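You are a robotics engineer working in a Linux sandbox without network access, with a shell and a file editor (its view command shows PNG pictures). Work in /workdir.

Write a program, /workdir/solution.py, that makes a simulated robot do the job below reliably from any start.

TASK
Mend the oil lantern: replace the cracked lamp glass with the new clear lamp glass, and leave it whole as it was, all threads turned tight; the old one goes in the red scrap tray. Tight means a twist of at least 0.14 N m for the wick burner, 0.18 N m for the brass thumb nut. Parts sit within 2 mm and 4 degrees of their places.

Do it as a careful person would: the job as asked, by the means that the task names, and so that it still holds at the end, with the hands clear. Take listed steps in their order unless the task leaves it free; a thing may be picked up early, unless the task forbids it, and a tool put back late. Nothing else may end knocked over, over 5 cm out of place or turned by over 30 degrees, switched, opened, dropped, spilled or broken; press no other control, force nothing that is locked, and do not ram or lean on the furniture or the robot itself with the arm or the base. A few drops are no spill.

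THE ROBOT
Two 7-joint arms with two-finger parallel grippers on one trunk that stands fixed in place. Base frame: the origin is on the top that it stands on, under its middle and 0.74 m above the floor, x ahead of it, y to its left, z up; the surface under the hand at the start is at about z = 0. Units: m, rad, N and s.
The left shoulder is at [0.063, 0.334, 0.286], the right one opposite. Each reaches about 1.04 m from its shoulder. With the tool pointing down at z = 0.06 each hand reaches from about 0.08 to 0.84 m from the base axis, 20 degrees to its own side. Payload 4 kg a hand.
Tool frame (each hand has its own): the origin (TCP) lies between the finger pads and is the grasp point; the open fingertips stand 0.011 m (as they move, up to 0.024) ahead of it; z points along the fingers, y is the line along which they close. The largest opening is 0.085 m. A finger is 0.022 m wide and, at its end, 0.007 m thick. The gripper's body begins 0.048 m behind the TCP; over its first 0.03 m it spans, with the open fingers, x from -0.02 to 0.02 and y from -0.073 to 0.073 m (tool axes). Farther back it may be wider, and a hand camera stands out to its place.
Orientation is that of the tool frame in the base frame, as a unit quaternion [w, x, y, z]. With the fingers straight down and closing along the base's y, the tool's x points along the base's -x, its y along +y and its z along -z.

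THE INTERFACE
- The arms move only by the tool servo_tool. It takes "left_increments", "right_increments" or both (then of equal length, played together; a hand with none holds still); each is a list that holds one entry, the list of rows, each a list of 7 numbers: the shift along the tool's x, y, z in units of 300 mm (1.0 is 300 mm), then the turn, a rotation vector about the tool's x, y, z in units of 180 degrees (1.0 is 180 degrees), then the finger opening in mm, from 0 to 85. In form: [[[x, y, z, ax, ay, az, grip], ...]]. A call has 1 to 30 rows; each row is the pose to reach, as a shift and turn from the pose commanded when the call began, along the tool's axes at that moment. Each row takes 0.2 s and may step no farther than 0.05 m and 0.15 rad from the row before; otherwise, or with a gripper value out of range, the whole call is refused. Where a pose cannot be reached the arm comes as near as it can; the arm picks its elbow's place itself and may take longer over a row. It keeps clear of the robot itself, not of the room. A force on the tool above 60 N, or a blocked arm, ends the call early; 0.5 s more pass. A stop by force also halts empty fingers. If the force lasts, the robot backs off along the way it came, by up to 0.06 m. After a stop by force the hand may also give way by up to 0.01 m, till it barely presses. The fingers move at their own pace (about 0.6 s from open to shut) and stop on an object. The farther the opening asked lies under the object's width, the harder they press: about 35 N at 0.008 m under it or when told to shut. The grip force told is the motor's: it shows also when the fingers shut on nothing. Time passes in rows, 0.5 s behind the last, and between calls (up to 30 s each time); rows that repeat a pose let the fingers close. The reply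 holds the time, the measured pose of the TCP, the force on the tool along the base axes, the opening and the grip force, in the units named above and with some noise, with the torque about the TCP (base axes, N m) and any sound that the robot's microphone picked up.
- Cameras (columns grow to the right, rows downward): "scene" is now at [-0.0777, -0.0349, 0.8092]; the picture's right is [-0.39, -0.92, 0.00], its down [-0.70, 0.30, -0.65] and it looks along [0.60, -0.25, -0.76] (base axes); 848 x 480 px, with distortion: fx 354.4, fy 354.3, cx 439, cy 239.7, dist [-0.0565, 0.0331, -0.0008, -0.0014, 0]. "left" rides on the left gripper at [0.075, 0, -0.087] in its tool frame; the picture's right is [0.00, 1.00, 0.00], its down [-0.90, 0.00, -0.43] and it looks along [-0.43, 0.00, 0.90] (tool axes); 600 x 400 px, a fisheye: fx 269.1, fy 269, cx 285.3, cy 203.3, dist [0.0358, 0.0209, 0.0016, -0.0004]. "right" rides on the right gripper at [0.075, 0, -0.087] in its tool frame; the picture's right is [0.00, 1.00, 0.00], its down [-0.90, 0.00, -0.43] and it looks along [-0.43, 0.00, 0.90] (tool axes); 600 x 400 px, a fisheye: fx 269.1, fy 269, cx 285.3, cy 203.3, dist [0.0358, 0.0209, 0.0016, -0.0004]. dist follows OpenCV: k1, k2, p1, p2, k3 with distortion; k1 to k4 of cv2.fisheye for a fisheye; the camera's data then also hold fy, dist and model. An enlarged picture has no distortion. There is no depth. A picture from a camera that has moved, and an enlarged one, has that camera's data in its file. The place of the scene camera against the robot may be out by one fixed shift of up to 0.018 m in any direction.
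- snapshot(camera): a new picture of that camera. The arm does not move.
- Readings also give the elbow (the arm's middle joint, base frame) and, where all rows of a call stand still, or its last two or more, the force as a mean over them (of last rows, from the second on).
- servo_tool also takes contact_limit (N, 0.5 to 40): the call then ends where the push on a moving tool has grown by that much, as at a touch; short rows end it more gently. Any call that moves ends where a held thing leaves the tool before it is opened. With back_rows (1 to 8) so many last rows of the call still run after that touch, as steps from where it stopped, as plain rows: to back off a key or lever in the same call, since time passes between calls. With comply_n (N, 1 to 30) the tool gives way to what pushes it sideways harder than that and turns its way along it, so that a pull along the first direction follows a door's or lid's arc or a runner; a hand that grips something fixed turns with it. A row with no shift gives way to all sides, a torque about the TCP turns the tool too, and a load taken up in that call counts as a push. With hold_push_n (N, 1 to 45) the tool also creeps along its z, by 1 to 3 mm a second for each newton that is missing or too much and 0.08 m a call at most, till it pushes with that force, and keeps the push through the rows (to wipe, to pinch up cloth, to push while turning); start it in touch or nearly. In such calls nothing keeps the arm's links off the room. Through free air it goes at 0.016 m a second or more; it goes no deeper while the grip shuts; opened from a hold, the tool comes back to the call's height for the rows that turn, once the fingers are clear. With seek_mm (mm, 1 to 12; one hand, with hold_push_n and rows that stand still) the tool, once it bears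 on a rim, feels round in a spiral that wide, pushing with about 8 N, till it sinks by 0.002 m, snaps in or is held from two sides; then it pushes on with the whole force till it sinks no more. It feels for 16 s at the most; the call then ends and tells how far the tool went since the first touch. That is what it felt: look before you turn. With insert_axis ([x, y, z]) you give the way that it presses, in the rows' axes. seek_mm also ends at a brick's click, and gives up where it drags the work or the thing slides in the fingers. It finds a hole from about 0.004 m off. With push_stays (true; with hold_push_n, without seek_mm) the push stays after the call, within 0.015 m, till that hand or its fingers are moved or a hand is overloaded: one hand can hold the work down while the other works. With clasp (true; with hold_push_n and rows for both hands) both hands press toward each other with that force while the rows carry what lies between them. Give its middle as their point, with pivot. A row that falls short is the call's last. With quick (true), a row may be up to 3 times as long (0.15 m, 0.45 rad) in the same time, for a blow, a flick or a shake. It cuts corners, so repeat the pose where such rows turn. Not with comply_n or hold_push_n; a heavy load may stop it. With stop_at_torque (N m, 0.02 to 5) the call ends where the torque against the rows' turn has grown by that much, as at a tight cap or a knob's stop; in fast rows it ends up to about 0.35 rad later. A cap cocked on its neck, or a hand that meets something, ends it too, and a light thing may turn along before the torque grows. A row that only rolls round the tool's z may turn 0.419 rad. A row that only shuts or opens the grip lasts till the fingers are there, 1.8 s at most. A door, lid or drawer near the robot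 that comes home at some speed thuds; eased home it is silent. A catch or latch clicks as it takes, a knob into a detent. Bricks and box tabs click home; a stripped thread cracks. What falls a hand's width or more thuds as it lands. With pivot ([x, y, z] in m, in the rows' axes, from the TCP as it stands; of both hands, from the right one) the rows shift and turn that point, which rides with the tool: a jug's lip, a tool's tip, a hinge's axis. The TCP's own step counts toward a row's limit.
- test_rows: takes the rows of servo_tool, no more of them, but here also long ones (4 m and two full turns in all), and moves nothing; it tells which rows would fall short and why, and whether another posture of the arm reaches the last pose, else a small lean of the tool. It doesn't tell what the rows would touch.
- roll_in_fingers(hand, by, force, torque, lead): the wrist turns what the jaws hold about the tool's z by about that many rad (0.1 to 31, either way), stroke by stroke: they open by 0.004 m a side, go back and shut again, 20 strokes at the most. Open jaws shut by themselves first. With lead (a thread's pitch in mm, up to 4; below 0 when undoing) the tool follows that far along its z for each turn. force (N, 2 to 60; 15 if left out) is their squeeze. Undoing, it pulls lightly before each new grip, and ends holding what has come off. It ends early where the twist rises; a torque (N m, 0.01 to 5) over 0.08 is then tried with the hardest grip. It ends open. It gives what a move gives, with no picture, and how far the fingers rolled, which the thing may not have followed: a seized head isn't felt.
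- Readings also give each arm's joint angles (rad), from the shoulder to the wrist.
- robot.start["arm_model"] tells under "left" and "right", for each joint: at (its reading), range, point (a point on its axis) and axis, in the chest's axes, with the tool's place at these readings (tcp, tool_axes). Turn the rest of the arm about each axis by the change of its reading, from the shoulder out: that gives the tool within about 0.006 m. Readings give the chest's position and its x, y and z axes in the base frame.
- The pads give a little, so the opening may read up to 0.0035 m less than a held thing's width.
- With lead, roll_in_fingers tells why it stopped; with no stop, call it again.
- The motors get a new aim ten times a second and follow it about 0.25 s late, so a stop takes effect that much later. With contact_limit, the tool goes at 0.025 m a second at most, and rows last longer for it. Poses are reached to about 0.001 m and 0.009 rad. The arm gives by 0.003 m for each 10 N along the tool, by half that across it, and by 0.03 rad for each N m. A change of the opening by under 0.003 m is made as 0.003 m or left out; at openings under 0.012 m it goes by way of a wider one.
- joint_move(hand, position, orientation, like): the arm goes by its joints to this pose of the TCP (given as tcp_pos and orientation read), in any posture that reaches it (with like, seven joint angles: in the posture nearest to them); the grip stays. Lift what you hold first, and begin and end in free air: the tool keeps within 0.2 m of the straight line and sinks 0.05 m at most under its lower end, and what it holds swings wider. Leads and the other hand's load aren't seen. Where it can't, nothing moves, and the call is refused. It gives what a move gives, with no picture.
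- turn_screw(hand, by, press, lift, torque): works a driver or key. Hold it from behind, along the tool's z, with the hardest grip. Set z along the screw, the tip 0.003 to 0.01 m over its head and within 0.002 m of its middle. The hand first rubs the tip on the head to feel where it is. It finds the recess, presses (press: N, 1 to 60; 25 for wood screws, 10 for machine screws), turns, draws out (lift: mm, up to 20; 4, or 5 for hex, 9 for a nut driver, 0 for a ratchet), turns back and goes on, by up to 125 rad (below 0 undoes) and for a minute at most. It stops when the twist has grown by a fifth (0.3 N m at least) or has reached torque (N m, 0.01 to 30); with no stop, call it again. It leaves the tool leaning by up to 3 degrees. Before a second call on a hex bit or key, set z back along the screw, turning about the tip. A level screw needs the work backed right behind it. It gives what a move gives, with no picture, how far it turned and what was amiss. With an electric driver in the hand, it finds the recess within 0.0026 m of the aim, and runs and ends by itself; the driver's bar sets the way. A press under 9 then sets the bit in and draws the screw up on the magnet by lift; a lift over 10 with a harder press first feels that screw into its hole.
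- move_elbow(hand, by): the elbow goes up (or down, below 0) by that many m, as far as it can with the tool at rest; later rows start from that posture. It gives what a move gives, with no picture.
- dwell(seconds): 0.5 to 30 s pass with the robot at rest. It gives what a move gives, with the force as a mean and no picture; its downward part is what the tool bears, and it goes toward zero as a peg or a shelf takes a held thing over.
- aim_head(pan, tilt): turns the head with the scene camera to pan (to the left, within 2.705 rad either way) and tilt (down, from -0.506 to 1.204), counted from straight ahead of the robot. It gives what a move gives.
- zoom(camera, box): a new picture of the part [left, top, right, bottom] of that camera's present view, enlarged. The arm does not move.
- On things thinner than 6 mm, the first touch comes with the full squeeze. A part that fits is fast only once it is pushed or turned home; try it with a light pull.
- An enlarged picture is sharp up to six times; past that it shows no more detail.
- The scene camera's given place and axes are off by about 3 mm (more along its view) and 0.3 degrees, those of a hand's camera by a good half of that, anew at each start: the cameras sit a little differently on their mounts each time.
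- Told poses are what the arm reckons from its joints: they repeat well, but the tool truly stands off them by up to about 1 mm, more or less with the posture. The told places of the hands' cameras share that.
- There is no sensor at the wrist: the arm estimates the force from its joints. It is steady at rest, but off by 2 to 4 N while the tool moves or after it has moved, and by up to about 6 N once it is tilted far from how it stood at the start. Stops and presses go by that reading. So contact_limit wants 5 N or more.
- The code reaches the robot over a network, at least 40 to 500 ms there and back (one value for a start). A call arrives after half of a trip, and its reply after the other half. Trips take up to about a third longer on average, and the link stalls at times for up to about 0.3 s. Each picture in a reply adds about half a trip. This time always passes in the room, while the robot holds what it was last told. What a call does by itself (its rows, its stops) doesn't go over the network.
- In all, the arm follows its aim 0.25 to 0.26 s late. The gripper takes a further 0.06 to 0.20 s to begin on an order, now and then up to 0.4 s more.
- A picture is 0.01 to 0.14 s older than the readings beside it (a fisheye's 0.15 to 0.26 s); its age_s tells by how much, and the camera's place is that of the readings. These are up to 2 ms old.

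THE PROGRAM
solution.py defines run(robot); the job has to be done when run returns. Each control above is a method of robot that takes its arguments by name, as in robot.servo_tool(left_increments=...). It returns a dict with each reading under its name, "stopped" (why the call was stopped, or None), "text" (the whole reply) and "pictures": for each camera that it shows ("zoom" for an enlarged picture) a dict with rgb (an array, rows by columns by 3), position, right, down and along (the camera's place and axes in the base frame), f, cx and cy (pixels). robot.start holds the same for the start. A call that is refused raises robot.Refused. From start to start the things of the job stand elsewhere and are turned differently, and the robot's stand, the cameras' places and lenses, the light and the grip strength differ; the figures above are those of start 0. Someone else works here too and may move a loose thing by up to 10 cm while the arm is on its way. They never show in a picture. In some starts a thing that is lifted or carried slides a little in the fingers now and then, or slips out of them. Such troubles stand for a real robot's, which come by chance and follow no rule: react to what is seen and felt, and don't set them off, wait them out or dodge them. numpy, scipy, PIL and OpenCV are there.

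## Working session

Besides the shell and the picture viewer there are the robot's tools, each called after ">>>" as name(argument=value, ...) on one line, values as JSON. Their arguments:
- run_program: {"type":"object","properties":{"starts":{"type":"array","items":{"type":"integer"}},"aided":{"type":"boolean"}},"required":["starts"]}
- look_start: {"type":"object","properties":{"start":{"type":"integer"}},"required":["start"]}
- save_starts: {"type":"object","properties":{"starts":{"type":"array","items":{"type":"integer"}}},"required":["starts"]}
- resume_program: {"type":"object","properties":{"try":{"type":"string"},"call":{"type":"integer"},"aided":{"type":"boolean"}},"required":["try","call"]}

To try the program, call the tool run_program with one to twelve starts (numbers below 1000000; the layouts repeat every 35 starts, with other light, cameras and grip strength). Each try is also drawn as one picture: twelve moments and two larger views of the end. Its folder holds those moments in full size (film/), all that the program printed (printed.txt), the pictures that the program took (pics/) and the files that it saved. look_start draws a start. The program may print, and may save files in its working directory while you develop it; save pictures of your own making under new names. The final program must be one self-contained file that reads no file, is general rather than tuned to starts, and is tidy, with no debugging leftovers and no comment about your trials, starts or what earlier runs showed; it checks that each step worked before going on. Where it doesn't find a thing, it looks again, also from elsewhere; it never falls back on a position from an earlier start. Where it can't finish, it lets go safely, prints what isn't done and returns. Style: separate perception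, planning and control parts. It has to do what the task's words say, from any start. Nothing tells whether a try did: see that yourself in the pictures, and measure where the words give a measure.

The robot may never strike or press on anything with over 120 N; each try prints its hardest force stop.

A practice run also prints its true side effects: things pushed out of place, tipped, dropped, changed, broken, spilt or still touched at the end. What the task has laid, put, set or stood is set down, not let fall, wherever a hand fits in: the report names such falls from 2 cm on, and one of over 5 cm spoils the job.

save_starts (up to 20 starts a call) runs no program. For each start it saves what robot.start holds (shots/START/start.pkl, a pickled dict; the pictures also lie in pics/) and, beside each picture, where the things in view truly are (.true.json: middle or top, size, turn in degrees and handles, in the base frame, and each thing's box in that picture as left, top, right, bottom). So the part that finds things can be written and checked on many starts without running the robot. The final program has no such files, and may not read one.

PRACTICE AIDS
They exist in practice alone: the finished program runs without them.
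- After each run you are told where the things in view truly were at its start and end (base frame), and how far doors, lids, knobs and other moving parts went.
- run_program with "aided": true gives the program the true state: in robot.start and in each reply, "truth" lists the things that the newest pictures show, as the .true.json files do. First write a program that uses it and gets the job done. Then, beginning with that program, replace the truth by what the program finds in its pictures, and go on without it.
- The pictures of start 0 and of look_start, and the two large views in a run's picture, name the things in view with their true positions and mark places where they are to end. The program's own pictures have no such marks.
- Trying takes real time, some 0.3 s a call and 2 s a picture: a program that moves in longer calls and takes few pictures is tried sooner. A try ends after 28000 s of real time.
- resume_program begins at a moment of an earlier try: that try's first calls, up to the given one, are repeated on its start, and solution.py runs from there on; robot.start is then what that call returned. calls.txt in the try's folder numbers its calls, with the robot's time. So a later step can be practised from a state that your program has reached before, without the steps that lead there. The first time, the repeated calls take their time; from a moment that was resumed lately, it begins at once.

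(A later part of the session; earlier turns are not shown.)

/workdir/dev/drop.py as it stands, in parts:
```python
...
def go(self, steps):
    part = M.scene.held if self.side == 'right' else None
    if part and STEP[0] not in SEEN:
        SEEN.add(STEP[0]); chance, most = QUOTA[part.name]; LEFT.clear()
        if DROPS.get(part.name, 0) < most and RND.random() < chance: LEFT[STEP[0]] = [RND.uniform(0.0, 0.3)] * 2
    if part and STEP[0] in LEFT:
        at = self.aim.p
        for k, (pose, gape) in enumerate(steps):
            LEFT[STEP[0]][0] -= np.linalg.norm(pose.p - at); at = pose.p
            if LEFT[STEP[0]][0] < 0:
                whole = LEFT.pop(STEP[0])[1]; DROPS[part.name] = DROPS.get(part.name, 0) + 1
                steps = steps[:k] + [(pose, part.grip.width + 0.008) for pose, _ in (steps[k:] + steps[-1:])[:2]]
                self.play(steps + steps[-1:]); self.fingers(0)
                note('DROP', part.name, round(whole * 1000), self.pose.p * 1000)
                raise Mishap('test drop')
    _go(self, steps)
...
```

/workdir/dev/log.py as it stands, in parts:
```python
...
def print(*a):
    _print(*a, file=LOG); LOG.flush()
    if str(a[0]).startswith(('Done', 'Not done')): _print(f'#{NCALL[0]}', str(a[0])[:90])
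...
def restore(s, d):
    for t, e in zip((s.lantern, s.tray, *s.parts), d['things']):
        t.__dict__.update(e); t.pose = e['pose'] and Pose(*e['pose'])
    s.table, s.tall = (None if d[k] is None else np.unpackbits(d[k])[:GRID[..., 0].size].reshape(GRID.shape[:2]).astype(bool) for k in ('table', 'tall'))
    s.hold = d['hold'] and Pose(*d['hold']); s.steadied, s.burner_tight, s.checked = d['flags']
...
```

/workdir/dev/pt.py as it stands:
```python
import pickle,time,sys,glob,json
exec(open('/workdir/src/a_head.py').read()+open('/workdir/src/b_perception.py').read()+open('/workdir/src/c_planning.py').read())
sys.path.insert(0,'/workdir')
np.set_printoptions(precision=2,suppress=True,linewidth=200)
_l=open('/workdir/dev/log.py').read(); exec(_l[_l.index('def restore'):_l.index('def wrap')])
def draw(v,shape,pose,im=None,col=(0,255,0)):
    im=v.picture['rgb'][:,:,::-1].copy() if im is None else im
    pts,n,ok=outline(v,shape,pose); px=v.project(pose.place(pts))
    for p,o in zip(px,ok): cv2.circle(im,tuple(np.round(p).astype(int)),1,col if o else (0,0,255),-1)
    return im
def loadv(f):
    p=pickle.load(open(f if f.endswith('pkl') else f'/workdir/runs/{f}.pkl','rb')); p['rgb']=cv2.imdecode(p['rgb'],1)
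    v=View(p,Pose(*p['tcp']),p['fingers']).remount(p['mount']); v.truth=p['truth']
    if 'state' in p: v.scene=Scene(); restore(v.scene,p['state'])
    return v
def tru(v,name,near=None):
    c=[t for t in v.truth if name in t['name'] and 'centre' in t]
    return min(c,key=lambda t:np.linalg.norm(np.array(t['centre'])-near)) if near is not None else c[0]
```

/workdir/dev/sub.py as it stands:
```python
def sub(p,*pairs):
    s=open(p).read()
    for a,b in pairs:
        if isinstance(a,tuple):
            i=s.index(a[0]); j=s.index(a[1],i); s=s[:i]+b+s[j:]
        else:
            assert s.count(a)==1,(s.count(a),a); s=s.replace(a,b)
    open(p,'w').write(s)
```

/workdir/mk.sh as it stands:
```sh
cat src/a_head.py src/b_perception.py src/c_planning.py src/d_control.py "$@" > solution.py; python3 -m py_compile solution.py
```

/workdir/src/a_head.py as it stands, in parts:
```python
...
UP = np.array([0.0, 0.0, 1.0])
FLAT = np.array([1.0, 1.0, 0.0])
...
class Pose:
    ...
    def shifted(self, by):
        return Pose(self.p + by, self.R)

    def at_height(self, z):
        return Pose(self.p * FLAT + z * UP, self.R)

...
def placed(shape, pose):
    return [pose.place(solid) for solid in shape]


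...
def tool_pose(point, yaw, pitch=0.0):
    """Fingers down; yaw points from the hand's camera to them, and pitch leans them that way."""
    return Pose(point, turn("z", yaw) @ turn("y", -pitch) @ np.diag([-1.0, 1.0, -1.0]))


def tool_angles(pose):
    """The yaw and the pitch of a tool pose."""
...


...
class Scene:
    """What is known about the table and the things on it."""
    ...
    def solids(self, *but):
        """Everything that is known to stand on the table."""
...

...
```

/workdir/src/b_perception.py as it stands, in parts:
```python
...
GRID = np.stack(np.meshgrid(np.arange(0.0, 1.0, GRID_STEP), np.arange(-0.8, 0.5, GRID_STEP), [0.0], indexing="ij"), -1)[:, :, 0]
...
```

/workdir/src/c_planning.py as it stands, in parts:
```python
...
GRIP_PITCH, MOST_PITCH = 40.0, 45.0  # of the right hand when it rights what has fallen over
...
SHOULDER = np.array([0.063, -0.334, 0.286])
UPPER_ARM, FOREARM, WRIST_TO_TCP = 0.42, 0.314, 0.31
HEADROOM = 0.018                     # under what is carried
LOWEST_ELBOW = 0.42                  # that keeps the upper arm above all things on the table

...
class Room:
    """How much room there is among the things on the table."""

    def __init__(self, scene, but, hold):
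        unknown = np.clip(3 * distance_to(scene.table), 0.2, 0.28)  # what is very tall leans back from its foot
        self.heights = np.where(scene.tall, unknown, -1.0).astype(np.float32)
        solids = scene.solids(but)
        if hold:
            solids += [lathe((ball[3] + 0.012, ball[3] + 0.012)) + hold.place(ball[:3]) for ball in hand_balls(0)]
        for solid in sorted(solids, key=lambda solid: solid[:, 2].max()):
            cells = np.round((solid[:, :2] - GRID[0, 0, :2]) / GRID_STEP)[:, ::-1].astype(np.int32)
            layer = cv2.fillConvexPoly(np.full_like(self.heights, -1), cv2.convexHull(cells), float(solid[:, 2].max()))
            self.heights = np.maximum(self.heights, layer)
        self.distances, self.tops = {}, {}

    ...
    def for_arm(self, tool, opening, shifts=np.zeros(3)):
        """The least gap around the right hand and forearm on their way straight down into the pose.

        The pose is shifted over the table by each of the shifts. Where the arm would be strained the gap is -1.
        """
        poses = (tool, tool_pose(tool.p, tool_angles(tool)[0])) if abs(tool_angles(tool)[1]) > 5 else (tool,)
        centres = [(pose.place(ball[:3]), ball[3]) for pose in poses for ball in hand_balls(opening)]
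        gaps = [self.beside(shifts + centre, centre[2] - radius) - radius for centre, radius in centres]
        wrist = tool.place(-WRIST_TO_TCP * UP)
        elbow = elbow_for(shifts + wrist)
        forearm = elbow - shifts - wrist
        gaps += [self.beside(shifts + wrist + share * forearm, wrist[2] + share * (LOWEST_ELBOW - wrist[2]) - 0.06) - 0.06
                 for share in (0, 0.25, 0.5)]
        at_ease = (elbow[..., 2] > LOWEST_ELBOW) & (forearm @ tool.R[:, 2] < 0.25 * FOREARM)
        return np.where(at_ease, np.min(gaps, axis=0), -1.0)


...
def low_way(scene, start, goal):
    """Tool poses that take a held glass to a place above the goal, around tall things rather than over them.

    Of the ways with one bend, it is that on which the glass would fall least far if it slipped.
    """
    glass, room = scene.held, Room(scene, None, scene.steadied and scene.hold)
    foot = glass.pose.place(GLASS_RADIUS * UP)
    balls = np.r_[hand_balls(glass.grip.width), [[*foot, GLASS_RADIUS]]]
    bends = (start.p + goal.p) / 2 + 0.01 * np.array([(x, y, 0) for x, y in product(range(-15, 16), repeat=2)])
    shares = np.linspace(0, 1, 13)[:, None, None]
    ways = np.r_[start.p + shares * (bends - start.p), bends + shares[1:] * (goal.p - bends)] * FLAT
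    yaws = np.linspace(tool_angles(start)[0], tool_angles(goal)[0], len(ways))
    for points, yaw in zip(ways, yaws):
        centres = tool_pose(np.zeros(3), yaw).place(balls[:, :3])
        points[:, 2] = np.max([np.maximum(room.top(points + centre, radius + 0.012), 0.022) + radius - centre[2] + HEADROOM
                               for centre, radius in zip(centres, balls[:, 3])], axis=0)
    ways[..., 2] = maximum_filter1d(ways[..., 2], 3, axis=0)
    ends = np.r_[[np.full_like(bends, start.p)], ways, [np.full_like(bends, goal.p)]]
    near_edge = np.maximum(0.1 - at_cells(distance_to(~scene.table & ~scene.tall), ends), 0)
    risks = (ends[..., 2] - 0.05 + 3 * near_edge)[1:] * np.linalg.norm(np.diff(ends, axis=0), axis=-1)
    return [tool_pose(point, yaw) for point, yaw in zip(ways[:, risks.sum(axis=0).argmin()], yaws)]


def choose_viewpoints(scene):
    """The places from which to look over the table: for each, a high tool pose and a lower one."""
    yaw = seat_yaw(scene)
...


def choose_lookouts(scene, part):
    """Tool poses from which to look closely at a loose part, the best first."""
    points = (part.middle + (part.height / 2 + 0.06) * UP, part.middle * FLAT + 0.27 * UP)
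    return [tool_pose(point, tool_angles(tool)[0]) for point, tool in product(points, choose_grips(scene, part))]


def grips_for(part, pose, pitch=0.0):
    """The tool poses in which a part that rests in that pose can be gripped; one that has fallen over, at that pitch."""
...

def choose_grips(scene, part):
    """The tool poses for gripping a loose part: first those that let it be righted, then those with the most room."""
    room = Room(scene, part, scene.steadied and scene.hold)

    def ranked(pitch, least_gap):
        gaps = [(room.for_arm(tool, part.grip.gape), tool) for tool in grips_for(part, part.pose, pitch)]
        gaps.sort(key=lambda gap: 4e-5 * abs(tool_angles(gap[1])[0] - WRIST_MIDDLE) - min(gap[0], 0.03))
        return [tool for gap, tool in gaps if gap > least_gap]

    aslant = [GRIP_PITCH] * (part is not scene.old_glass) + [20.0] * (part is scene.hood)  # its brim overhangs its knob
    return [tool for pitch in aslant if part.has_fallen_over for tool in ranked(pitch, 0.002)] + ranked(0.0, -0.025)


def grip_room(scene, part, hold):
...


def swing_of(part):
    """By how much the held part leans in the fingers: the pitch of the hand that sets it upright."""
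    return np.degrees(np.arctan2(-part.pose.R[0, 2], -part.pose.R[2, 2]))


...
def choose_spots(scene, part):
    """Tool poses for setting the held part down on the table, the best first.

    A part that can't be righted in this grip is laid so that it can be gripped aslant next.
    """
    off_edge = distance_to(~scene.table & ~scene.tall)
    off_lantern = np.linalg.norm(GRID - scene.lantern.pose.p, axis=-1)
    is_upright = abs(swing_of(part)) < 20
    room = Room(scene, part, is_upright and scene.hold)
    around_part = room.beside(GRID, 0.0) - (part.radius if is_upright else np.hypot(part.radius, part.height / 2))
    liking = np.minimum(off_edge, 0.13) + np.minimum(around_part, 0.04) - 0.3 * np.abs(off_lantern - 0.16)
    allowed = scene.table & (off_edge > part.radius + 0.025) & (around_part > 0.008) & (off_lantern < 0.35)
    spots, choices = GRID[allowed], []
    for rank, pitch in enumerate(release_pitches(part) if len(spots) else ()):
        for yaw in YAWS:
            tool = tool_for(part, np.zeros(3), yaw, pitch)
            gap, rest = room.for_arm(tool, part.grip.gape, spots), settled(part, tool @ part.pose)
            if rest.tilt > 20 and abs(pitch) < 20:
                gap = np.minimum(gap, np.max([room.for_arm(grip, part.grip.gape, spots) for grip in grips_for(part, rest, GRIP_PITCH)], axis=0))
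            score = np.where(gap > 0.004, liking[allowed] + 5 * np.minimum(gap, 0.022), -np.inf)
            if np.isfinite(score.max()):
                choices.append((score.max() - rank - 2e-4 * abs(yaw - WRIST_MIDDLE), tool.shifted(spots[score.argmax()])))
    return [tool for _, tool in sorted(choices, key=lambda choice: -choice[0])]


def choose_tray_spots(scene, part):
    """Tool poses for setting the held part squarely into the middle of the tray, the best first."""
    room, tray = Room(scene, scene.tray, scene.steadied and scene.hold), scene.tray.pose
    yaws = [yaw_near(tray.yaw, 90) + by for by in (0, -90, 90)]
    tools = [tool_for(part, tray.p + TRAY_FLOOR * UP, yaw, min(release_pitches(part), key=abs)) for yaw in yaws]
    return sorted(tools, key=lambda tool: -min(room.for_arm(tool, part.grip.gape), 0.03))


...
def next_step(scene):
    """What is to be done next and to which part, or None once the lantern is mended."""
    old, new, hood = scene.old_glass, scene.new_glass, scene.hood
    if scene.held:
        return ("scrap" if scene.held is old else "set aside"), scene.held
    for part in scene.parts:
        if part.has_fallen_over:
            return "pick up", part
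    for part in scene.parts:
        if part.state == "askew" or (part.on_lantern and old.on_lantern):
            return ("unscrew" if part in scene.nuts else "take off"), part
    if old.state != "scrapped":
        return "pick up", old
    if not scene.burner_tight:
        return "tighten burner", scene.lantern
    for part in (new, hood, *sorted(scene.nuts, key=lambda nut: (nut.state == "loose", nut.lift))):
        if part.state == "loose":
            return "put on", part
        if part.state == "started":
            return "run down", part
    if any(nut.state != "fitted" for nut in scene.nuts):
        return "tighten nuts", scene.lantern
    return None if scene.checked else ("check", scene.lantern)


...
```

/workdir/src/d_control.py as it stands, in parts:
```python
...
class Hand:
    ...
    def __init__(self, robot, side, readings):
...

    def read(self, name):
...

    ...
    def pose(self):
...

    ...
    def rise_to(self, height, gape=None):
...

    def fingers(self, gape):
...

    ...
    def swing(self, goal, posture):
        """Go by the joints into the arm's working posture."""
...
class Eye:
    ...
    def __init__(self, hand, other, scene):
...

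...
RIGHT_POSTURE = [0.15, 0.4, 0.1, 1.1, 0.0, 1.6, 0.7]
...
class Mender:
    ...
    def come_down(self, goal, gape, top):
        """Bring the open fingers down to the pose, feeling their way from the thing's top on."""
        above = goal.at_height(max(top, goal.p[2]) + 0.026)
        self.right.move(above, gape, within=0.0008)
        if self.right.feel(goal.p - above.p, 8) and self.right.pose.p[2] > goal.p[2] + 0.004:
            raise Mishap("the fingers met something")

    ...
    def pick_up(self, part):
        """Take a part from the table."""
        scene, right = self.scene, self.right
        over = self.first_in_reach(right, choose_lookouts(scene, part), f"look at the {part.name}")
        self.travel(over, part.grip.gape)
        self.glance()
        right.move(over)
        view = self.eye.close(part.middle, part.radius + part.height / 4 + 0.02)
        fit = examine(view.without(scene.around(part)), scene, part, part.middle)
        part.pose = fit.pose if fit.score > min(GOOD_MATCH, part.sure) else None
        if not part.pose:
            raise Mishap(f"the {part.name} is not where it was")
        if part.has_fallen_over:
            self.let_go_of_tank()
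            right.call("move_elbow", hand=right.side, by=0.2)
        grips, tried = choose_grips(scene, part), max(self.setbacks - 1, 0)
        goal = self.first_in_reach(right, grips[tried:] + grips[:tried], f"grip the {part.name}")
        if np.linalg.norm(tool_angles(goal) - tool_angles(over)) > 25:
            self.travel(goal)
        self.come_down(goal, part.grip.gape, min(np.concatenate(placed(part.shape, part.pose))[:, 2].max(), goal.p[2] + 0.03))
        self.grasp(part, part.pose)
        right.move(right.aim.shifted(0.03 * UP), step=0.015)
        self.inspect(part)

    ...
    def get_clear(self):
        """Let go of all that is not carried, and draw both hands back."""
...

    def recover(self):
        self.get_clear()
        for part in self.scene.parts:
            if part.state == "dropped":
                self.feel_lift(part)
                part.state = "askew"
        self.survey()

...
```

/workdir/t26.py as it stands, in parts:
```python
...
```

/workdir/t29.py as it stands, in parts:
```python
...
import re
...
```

```bash
cd /workdir && cp -r src old/v5 && cat > t30.py <<'E'
exec(open('dev/pt.py').read())
import re
rows=[]
for f in sorted(glob.glob('runs/01[789]*/log.txt')):
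    for m in re.finditer(r'#(\d+) t\d+ == (put on|pick up|unscrew) (.*)',open(f).read()):
        try: d=pickle.load(open(f[:-7]+f's{int(m[1]):03d}.pkl','rb'))
        except FileNotFoundError: continue
        sc=Scene()
        try: restore(sc,d)
        except Exception as e: continue
        if sc.table is None or m[2]=='unscrew': continue
        for p in sc.parts:
            if p.name==m[3] and p.state=='loose' and p.pose and (p.has_fallen_over or m[2]=='put on'):
                hold=sc.hold if (p in sc.nuts and not p.has_fallen_over) else None
                rows.append((round(float(grip_room(sc,p,hold))*1000,1),f[5:-8],m[1],m[2],p.name,round(p.pose.tilt)))
rows.sort()
print(len(rows))
for r in rows[:25]: print(*r)
E
python3 t30.py; python3 t26.py
```

```text
307
-1000.0 018_start46 175 pick up cracked glass 90
-1000.0 018_start46 180 pick up cracked glass 90
-1000.0 018_start46 185 pick up cracked glass 90
-1000.0 018_start46 190 pick up cracked glass 90
-1000.0 018_start46 195 pick up cracked glass 90
-1000.0 018_start46 200 pick up cracked glass 90
-1000.0 018_start46 205 pick up cracked glass 90
-1000.0 018_start46 210 pick up cracked glass 90
-1000.0 018_start46 215 pick up cracked glass 90
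-1000.0 018_start46 220 pick up cracked glass 90
-1000.0 018_start46 225 pick up cracked glass 90
-1000.0 018_start46 230 pick up cracked glass 90
-27.8 018_start50 182 pick up hood 120
-27.8 018_start50 186 pick up hood 120
-27.7 018_start50 150 pick up hood 120
-27.5 018_start50 138 pick up hood 120
-27.4 018_start50 154 pick up hood 120
-27.4 018_start50 170 pick up hood 120
-25.5 017_start28 420 put on thumb nut 0
-23.8 018_start50 162 pick up hood 120
-23.8 018_start50 174 pick up hood 120
-23.7 018_start50 146 pick up hood 120
-23.7 018_start50 178 pick up hood 120
-23.5 018_start50 142 pick up hood 120
-23.5 018_start50 158 pick up hood 120
[ 453.67 -226.92   12.8 ] 89.99999999999999 74.92633272127637 [('thumb nut', 'loose', array([ 601., -435.,   18.])), ('thumb nut', 'loose', array([ 458., -210.,   13.])), ('hood', 'loose', array([ 559., -142.,   20.])), ('cracked glass', 'fitted', None), ('clear glass', 'loose', array([ 419., -209.,   45.]))]
[ 461.47 -197.95   27.  ] [254.93  -0.  ] gap -0.022 
    [[-11, 18, 47, 112, 82, 56, -12, -13, -17, -22, 22, 18, 15, 1], [-11, 18, 47, 112, 82, 56, -12, -13, -17, -22, 22, 18, 15, 1]]
[ 461.47 -197.95   27.  ] [74.93 -0.  ] gap -0.022 
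    [[-11, 18, 47, 112, -1, 29, 22, 18, 15, 1, -12, -13, -17, -22], [-11, 18, 47, 112, -1, 29, 22, 18, 15, 1, -12, -13, -17, -22]]
```

```bash
cd /workdir && sed -i 's/for r in rows\[:25\]: print(\*r)/rows=[r for r in rows if r[1] not in ("018_start46","018_start50")]\nfor r in rows[:32]: print(*r)/' t30.py && python3 t30.py
```

```text
307
-25.5 017_start28 420 put on thumb nut 0
-22.0 017_start34 48 pick up clear glass 90
-22.0 017_start34 61 pick up clear glass 90
-22.0 017_start34 77 pick up clear glass 90
-22.0 019_start59 144 pick up thumb nut 90
-21.9 018_start49 161 pick up hood 120
-21.7 018_start49 153 pick up hood 120
-21.3 018_start38 205 pick up cracked glass 90
-21.3 018_start49 145 pick up hood 120
-21.2 018_start49 165 pick up hood 120
-21.1 018_start38 233 pick up cracked glass 90
-20.8 018_start38 212 pick up cracked glass 90
-19.0 019_start59 159 pick up thumb nut 90
-18.8 019_start59 168 pick up thumb nut 90
-18.5 018_start43 196 pick up cracked glass 90
-18.3 019_start59 191 pick up thumb nut 90
-18.0 019_start59 205 pick up thumb nut 90
-17.3 017_start33 513 put on thumb nut 0
-17.2 018_start38 219 pick up cracked glass 90
-17.2 018_start38 226 pick up cracked glass 90
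-17.2 018_start38 240 pick up cracked glass 90
-17.0 017_start28 445 pick up thumb nut 180
-17.0 018_start38 247 pick up cracked glass 90
-16.9 017_start27 328 pick up thumb nut 180
-16.7 018_start41 176 pick up cracked glass 90
-16.6 018_start43 179 pick up cracked glass 90
-15.7 018_start49 157 pick up hood 120
-15.7 018_start49 185 pick up hood 120
-15.1 019_start59 214 pick up thumb nut 90
-15.0 019_start59 178 pick up thumb nut 90
-14.9 018_start38 169 pick up cracked glass 90
-14.5 018_start38 198 pick up cracked glass 90
```

```bash
cd /workdir && grep -n "release\|grasp\|stopped\|force" runs/019_start53/log.txt | cut -c1-220 | head -30; grep -h " screw " runs/01[789]*/log.txt | sed -E 's/.* el ([0-9.]+).*/\1/' | sort -n | awk '{a[NR]=$1} END {print a[1], a[2], a[3], a[int(NR/10)], a[int(NR/2)], a[NR]}'; python3 t29.py | awk '{print}' | cut -c1-170 | sed -n '1,6p;$p'
```

```text
16:  #51 t101 grasp [169.9  40. ] el 0.4231 [ 0.3  1.2  0.1  0.8 -0.4  1.7 -0.3]
20:  #61 t119 right z90.1 stopped in row 8 (right hand): the arm was blocked (upper arm on something outside); the commanded pose is now | ['the right upper arm leant on something, up to 70 N']
21:  #61 t119 release [ 468.6 -132.2   90.1] [202.6 -45.8] el 0.3599 [-0.3  1.4 -1.5  2.5 -0.8 -1.6  1.3]
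31:  #87 t166 right z164.0 stopped in row 8 (right hand): the arm was blocked (upper arm on something outside); the commanded pose is now | ['right hand out of reach, approached as far as the arm can: row 8 (row 8: joint
32:Trouble: the right arm was stopped: stopped in row 8 (right hand): the arm was blocked (upper arm on something outside); the commanded pose is now the measured one
42:  #117 t221 right z164.2 stopped in row 8 (right hand): the arm was blocked (upper arm on something outside); the commanded pose is now | ['right hand out of reach, approached as far as the arm can: row 8 (row 8: join
43:Trouble: the right arm was stopped: stopped in row 8 (right hand): the arm was blocked (upper arm on something outside); the commanded pose is now the measured one
52:  #147 t274 right z164.2 stopped in row 8 (right hand): the arm was blocked (upper arm on something outside); the commanded pose is now | ['right hand out of reach, approached as far as the arm can: row 8 (row 8: join
53:Trouble: the right arm was stopped: stopped in row 8 (right hand): the arm was blocked (upper arm on something outside); the commanded pose is now the measured one
64:  #176 t325 right z165.3 stopped in row 8 (right hand): the arm was blocked (upper arm on something outside); the commanded pose is now | ['right hand out of reach, approached as far as the arm can: row 8 (row 8: join
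65:Trouble: the right arm was stopped: stopped in row 8 (right hand): the arm was blocked (upper arm on something outside); the commanded pose is now the measured one
77:  #208 t380 right z164.5 stopped in row 8 (right hand): the arm was blocked (upper arm on something outside); the commanded pose is now | ['right hand out of reach, approached as far as the arm can: row 8 (row 8: join
78:Trouble: the right arm was stopped: stopped in row 8 (right hand): the arm was blocked (upper arm on something outside); the commanded pose is now the measured one
79:  #210 t383 right z179.2 stopped in row 3 (right hand): the arm was blocked (upper arm on something outside); the commanded pose is now | ['the right upper arm leant on something, up to 33 N']
101:  #248 t442 right z163.6 stopped in row 8 (right hand): the arm was blocked (upper arm on something outside); the commanded pose is now | ['right hand out of reach, approached as far as the arm can: row 8 (row 8: joi
102:Trouble: the right arm was stopped: stopped in row 8 (right hand): the arm was blocked (upper arm on something outside); the commanded pose is now the measured one
104:  #250 t445 right z190.1 stopped in row 3 (right hand): the arm was blocked (upper arm on something outside); the commanded pose is now | ['the right upper arm leant on something, up to 34 N']
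119:  #283 t499 right z163.8 stopped in row 8 (right hand): the arm was blocked (upper arm on something outside); the commanded pose is now | ['right hand out of reach, approached as far as the arm can: row 8 (row 8: joi
120:Trouble: the right arm was stopped: stopped in row 8 (right hand): the arm was blocked (upper arm on something outside); the commanded pose is now the measured one
0.463 0.467 0.478 0.485 0.527 0.635
-50 -5 019_start53 61 [ 469. -132.] 203 -46 el 0.36 ideal 0.62 [-0.3  1.4 -1.5  2.5 -0.8 -1.6  1.3]
-48 -29 017_start33 461 [ 473. -160.] 180 -45 el 0.54 ideal 0.55 [ 1.   0.9  0.4  2.5 -0.3 -0.8 -0.5]
-45 -9 017_start33 285 [ 470. -105.] 202 -45 el 0.62 ideal 0.62 [ 0.8  0.7  0.3  2.5 -0.  -0.8 -0.2]
-43 2 017_start29 315 [ 525. -160.] 202 -46 el 0.62 ideal 0.62 [ 0.2  0.7 -0.1  2.4 -0.  -0.7  0.1]
-30 -28 018_start45 380 [ 501. -135.] 180 -45 el 0.55 ideal 0.62 [ 1.4  0.9  1.   2.4  0.3 -0.5 -1.1]
-25 -24 017_start28 541 [ 470. -136.] 180 -37 el 0.54 ideal 0.6 [ 1.3  0.9  0.9  2.4  0.5 -0.5 -1.3]
102 -20 019_start55 348 [ 485. -121.] 248 45 el 0.46 ideal 0.46 [ 0.6  1.2 -0.2  0.9  0.5  1.8  0.3]
```

```bash
cd /workdir && cat > /tmp/e1.py <<'E'
exec(open('dev/sub.py').read())
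sub('src/c_planning.py',
("UPPER_ARM, FOREARM, WRIST_TO_TCP = 0.42, 0.314, 0.31\n", "UPPER_ARM, FOREARM, WRIST_TO_TCP = 0.42, 0.314, 0.31\nLEAST_REACH = 0.27                   # from the shoulder to the wrist, with the elbow bent as far as it goes at ease\n"),
("    def __init__(self, scene, but, hold):", "    def __init__(self, scene, hold, *but):"),
("solids = scene.solids(but)", "solids = scene.solids(*but)"),
("""        poses = (tool, tool_pose(tool.p, tool_angles(tool)[0])) if abs(tool_angles(tool)[1]) > 5 else (tool,)
""", """        yaw, pitch = tool_angles(tool)
        poses = (tool, pose_before(tool, tool.p[2]), tool_pose(tool.p, yaw)) if abs(pitch) > 5 else (tool,)
"""),
("""        return np.where(at_ease, np.min(gaps, axis=0), -1.0)
""", """        at_ease &= np.linalg.norm(shifts + wrist - SHOULDER, axis=-1) > LEAST_REACH
        return np.where(at_ease, np.min(gaps, axis=0), -1.0)

    def clear_over(self, tool, opening):
        \"\"\"The lowest pose on the way down into the given one in which the hand is clear of everything.\"\"\"
        poses = [tool.shifted(rise * UP) for rise in np.arange(0, 0.15, 0.01)]
        return next((pose for pose in poses if self.for_arm(pose, opening) > 0), tool)


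def pose_before(tool, height):
    \"\"\"The pose at that height from which the fingers go into a grip: if they lean, it lies a little back.\"\"\"
    return tool.shifted(-0.03 * tool.R[:, 2]).at_height(height)
"""),
("Room(scene, None, scene.steadied and scene.hold)", "Room(scene, scene.steadied and scene.hold)"),
("""    points = (part.middle + (part.height / 2 + 0.06) * UP, part.middle * FLAT + 0.27 * UP)
    return [tool_pose(point, tool_angles(tool)[0]) for point, tool in product(points, choose_grips(scene, part))]
""", """    room = Room(scene, scene.steadied and scene.hold)
    points = (part.middle + (part.height / 2 + 0.06) * UP, part.middle * FLAT + 0.27 * UP)
    return (room.clear_over(tool_pose(point, tool_angles(tool)[0]), part.grip.gape)
            for point, tool in product(points, choose_grips(scene, part)))
"""),
("    room = Room(scene, part, scene.steadied and scene.hold)\n", "    room = Room(scene, scene.steadied and scene.hold, part)\n"),
(("    aslant = [GRIP_PITCH]", "def swing_of"), '''    is_to_be_righted = part.has_fallen_over and part is not scene.old_glass
    return (ranked(GRIP_PITCH, 0.002) if is_to_be_righted else []) + ranked(0.0, -0.025)


def grip_room(scene, part, hold, *but):
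    room = Room(scene, hold, part, *but)
    return max(room.for_arm(tool, part.grip.gape) for tool in grips_for(part, part.pose))


def first_to_move(scene, part):
    """The part itself, or else another loose one that keeps the fingers from it and is easier to take."""
    gap = grip_room(scene, part, None)
    for other in scene.parts if gap < 0.002 else ():
        if other.state == "loose" and other.pose and other is not part:
            if min(grip_room(scene, part, None, other), grip_room(scene, other, None)) > gap + 0.003:
                return other
    return part


'''),
("    room = Room(scene, part, is_upright and scene.hold)\n", "    room = Room(scene, is_upright and scene.hold, part)\n"),
("""    allowed = scene.table & (off_edge""", """    for other in scene.parts:
        if other.has_fallen_over:
            liking += np.minimum(np.linalg.norm(GRID - other.middle * FLAT, axis=-1), 0.15)
    allowed = scene.table & (off_edge"""),
("Room(scene, scene.tray, scene.steadied and scene.hold)", "Room(scene, scene.steadied and scene.hold, scene.tray)"),
("""            return "pick up", part
    for part in scene.parts:
        if part.state == "askew\"""", """            return "pick up", first_to_move(scene, part)
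    for part in scene.parts:
        if part.state == "askew\""""),
("def choose_grips(scene, part):", '''def feeling_height(scene, part, tool):
    """The height from which on the fingers feel their way into that grip, since they may meet something."""
    part_top = np.concatenate(placed(part.shape, part.pose))[:, 2].max()
    clear = Room(scene, scene.steadied and scene.hold, part).clear_over(tool, part.grip.gape)
    return max(min(part_top, tool.p[2] + 0.03), clear.p[2] - 0.015)


def choose_grips(scene, part):'''),
)
sub('src/d_control.py',
("above = goal.at_height(max(top, goal.p[2]) + 0.026)", "above = pose_before(goal, max(top, goal.p[2]) + 0.026)"),
("min(np.concatenate(placed(part.shape, part.pose))[:, 2].max(), goal.p[2] + 0.03))", "feeling_height(scene, part, goal))"),
("""    def recover(self):
        self.get_clear()
""", """    def recover(self):
        right = self.right
        self.get_clear()
        if right.read("elbow")[2] < LOWEST_ELBOW - 0.02:
            right.rise_to(0.3)
            right.swing(choose_viewpoints(self.scene)[0][0], RIGHT_POSTURE)
"""),
)
sub('dev/drop.py', ("self.fingers(0)", "self.fingers(part.grip.squeeze)"))
E
python3 /tmp/e1.py && grep -n "Room(" src/*.py t2[0-9].py | cut -c1-150
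```

```text
src/c_planning.py:136:    glass, room = scene.held, Room(scene, scene.steadied and scene.hold)
src/c_planning.py:164:    room = Room(scene, scene.steadied and scene.hold)
src/c_planning.py:190:    clear = Room(scene, scene.steadied and scene.hold, part).clear_over(tool, part.grip.gape)
src/c_planning.py:196:    room = Room(scene, scene.steadied and scene.hold, part)
src/c_planning.py:208:    room = Room(scene, hold, part, *but)
src/c_planning.py:265:    room = Room(scene, is_upright and scene.hold, part)
src/c_planning.py:287:    room, tray = Room(scene, scene.steadied and scene.hold, scene.tray), scene.tray.pose
t26.py:5:room=Room(sc,n,None); print(n.pose.p*1000,n.pose.tilt,bearing(n.pose.R[:,2]),[(p.name,p.state,p.pose and (p.middle*1000).round()) for p in sc
t28.py:18:        room=Room(sc,None,sc.steadied and sc.hold); im=cv2.applyColorMap((np.clip(room.heights,0,0.28)*900).astype(np.uint8),cv2.COLORMAP_JE
```

```bash
cd /workdir && sed -i 's/Room(sc,n,None)/Room(sc,None,n)/' t26.py && cat >> t26.py <<'E'
print(next_step(sc)[1].name, [ (t.p*1000).round() for t in list(choose_lookouts(sc,n))], [feeling_height(sc,n,g) for g in choose_grips(sc,n)])
E
python3 t26.py | tail -1; sh mk.sh dev/log.py dev/drop.py && echo built
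```

```text
clear glass [array([ 458., -210.,  121.]), array([ 458., -210.,  131.]), array([ 458., -210.,  270.]), array([ 458., -210.,  270.])] [np.float64(0.102), np.float64(0.12199999999999998)]
built
```

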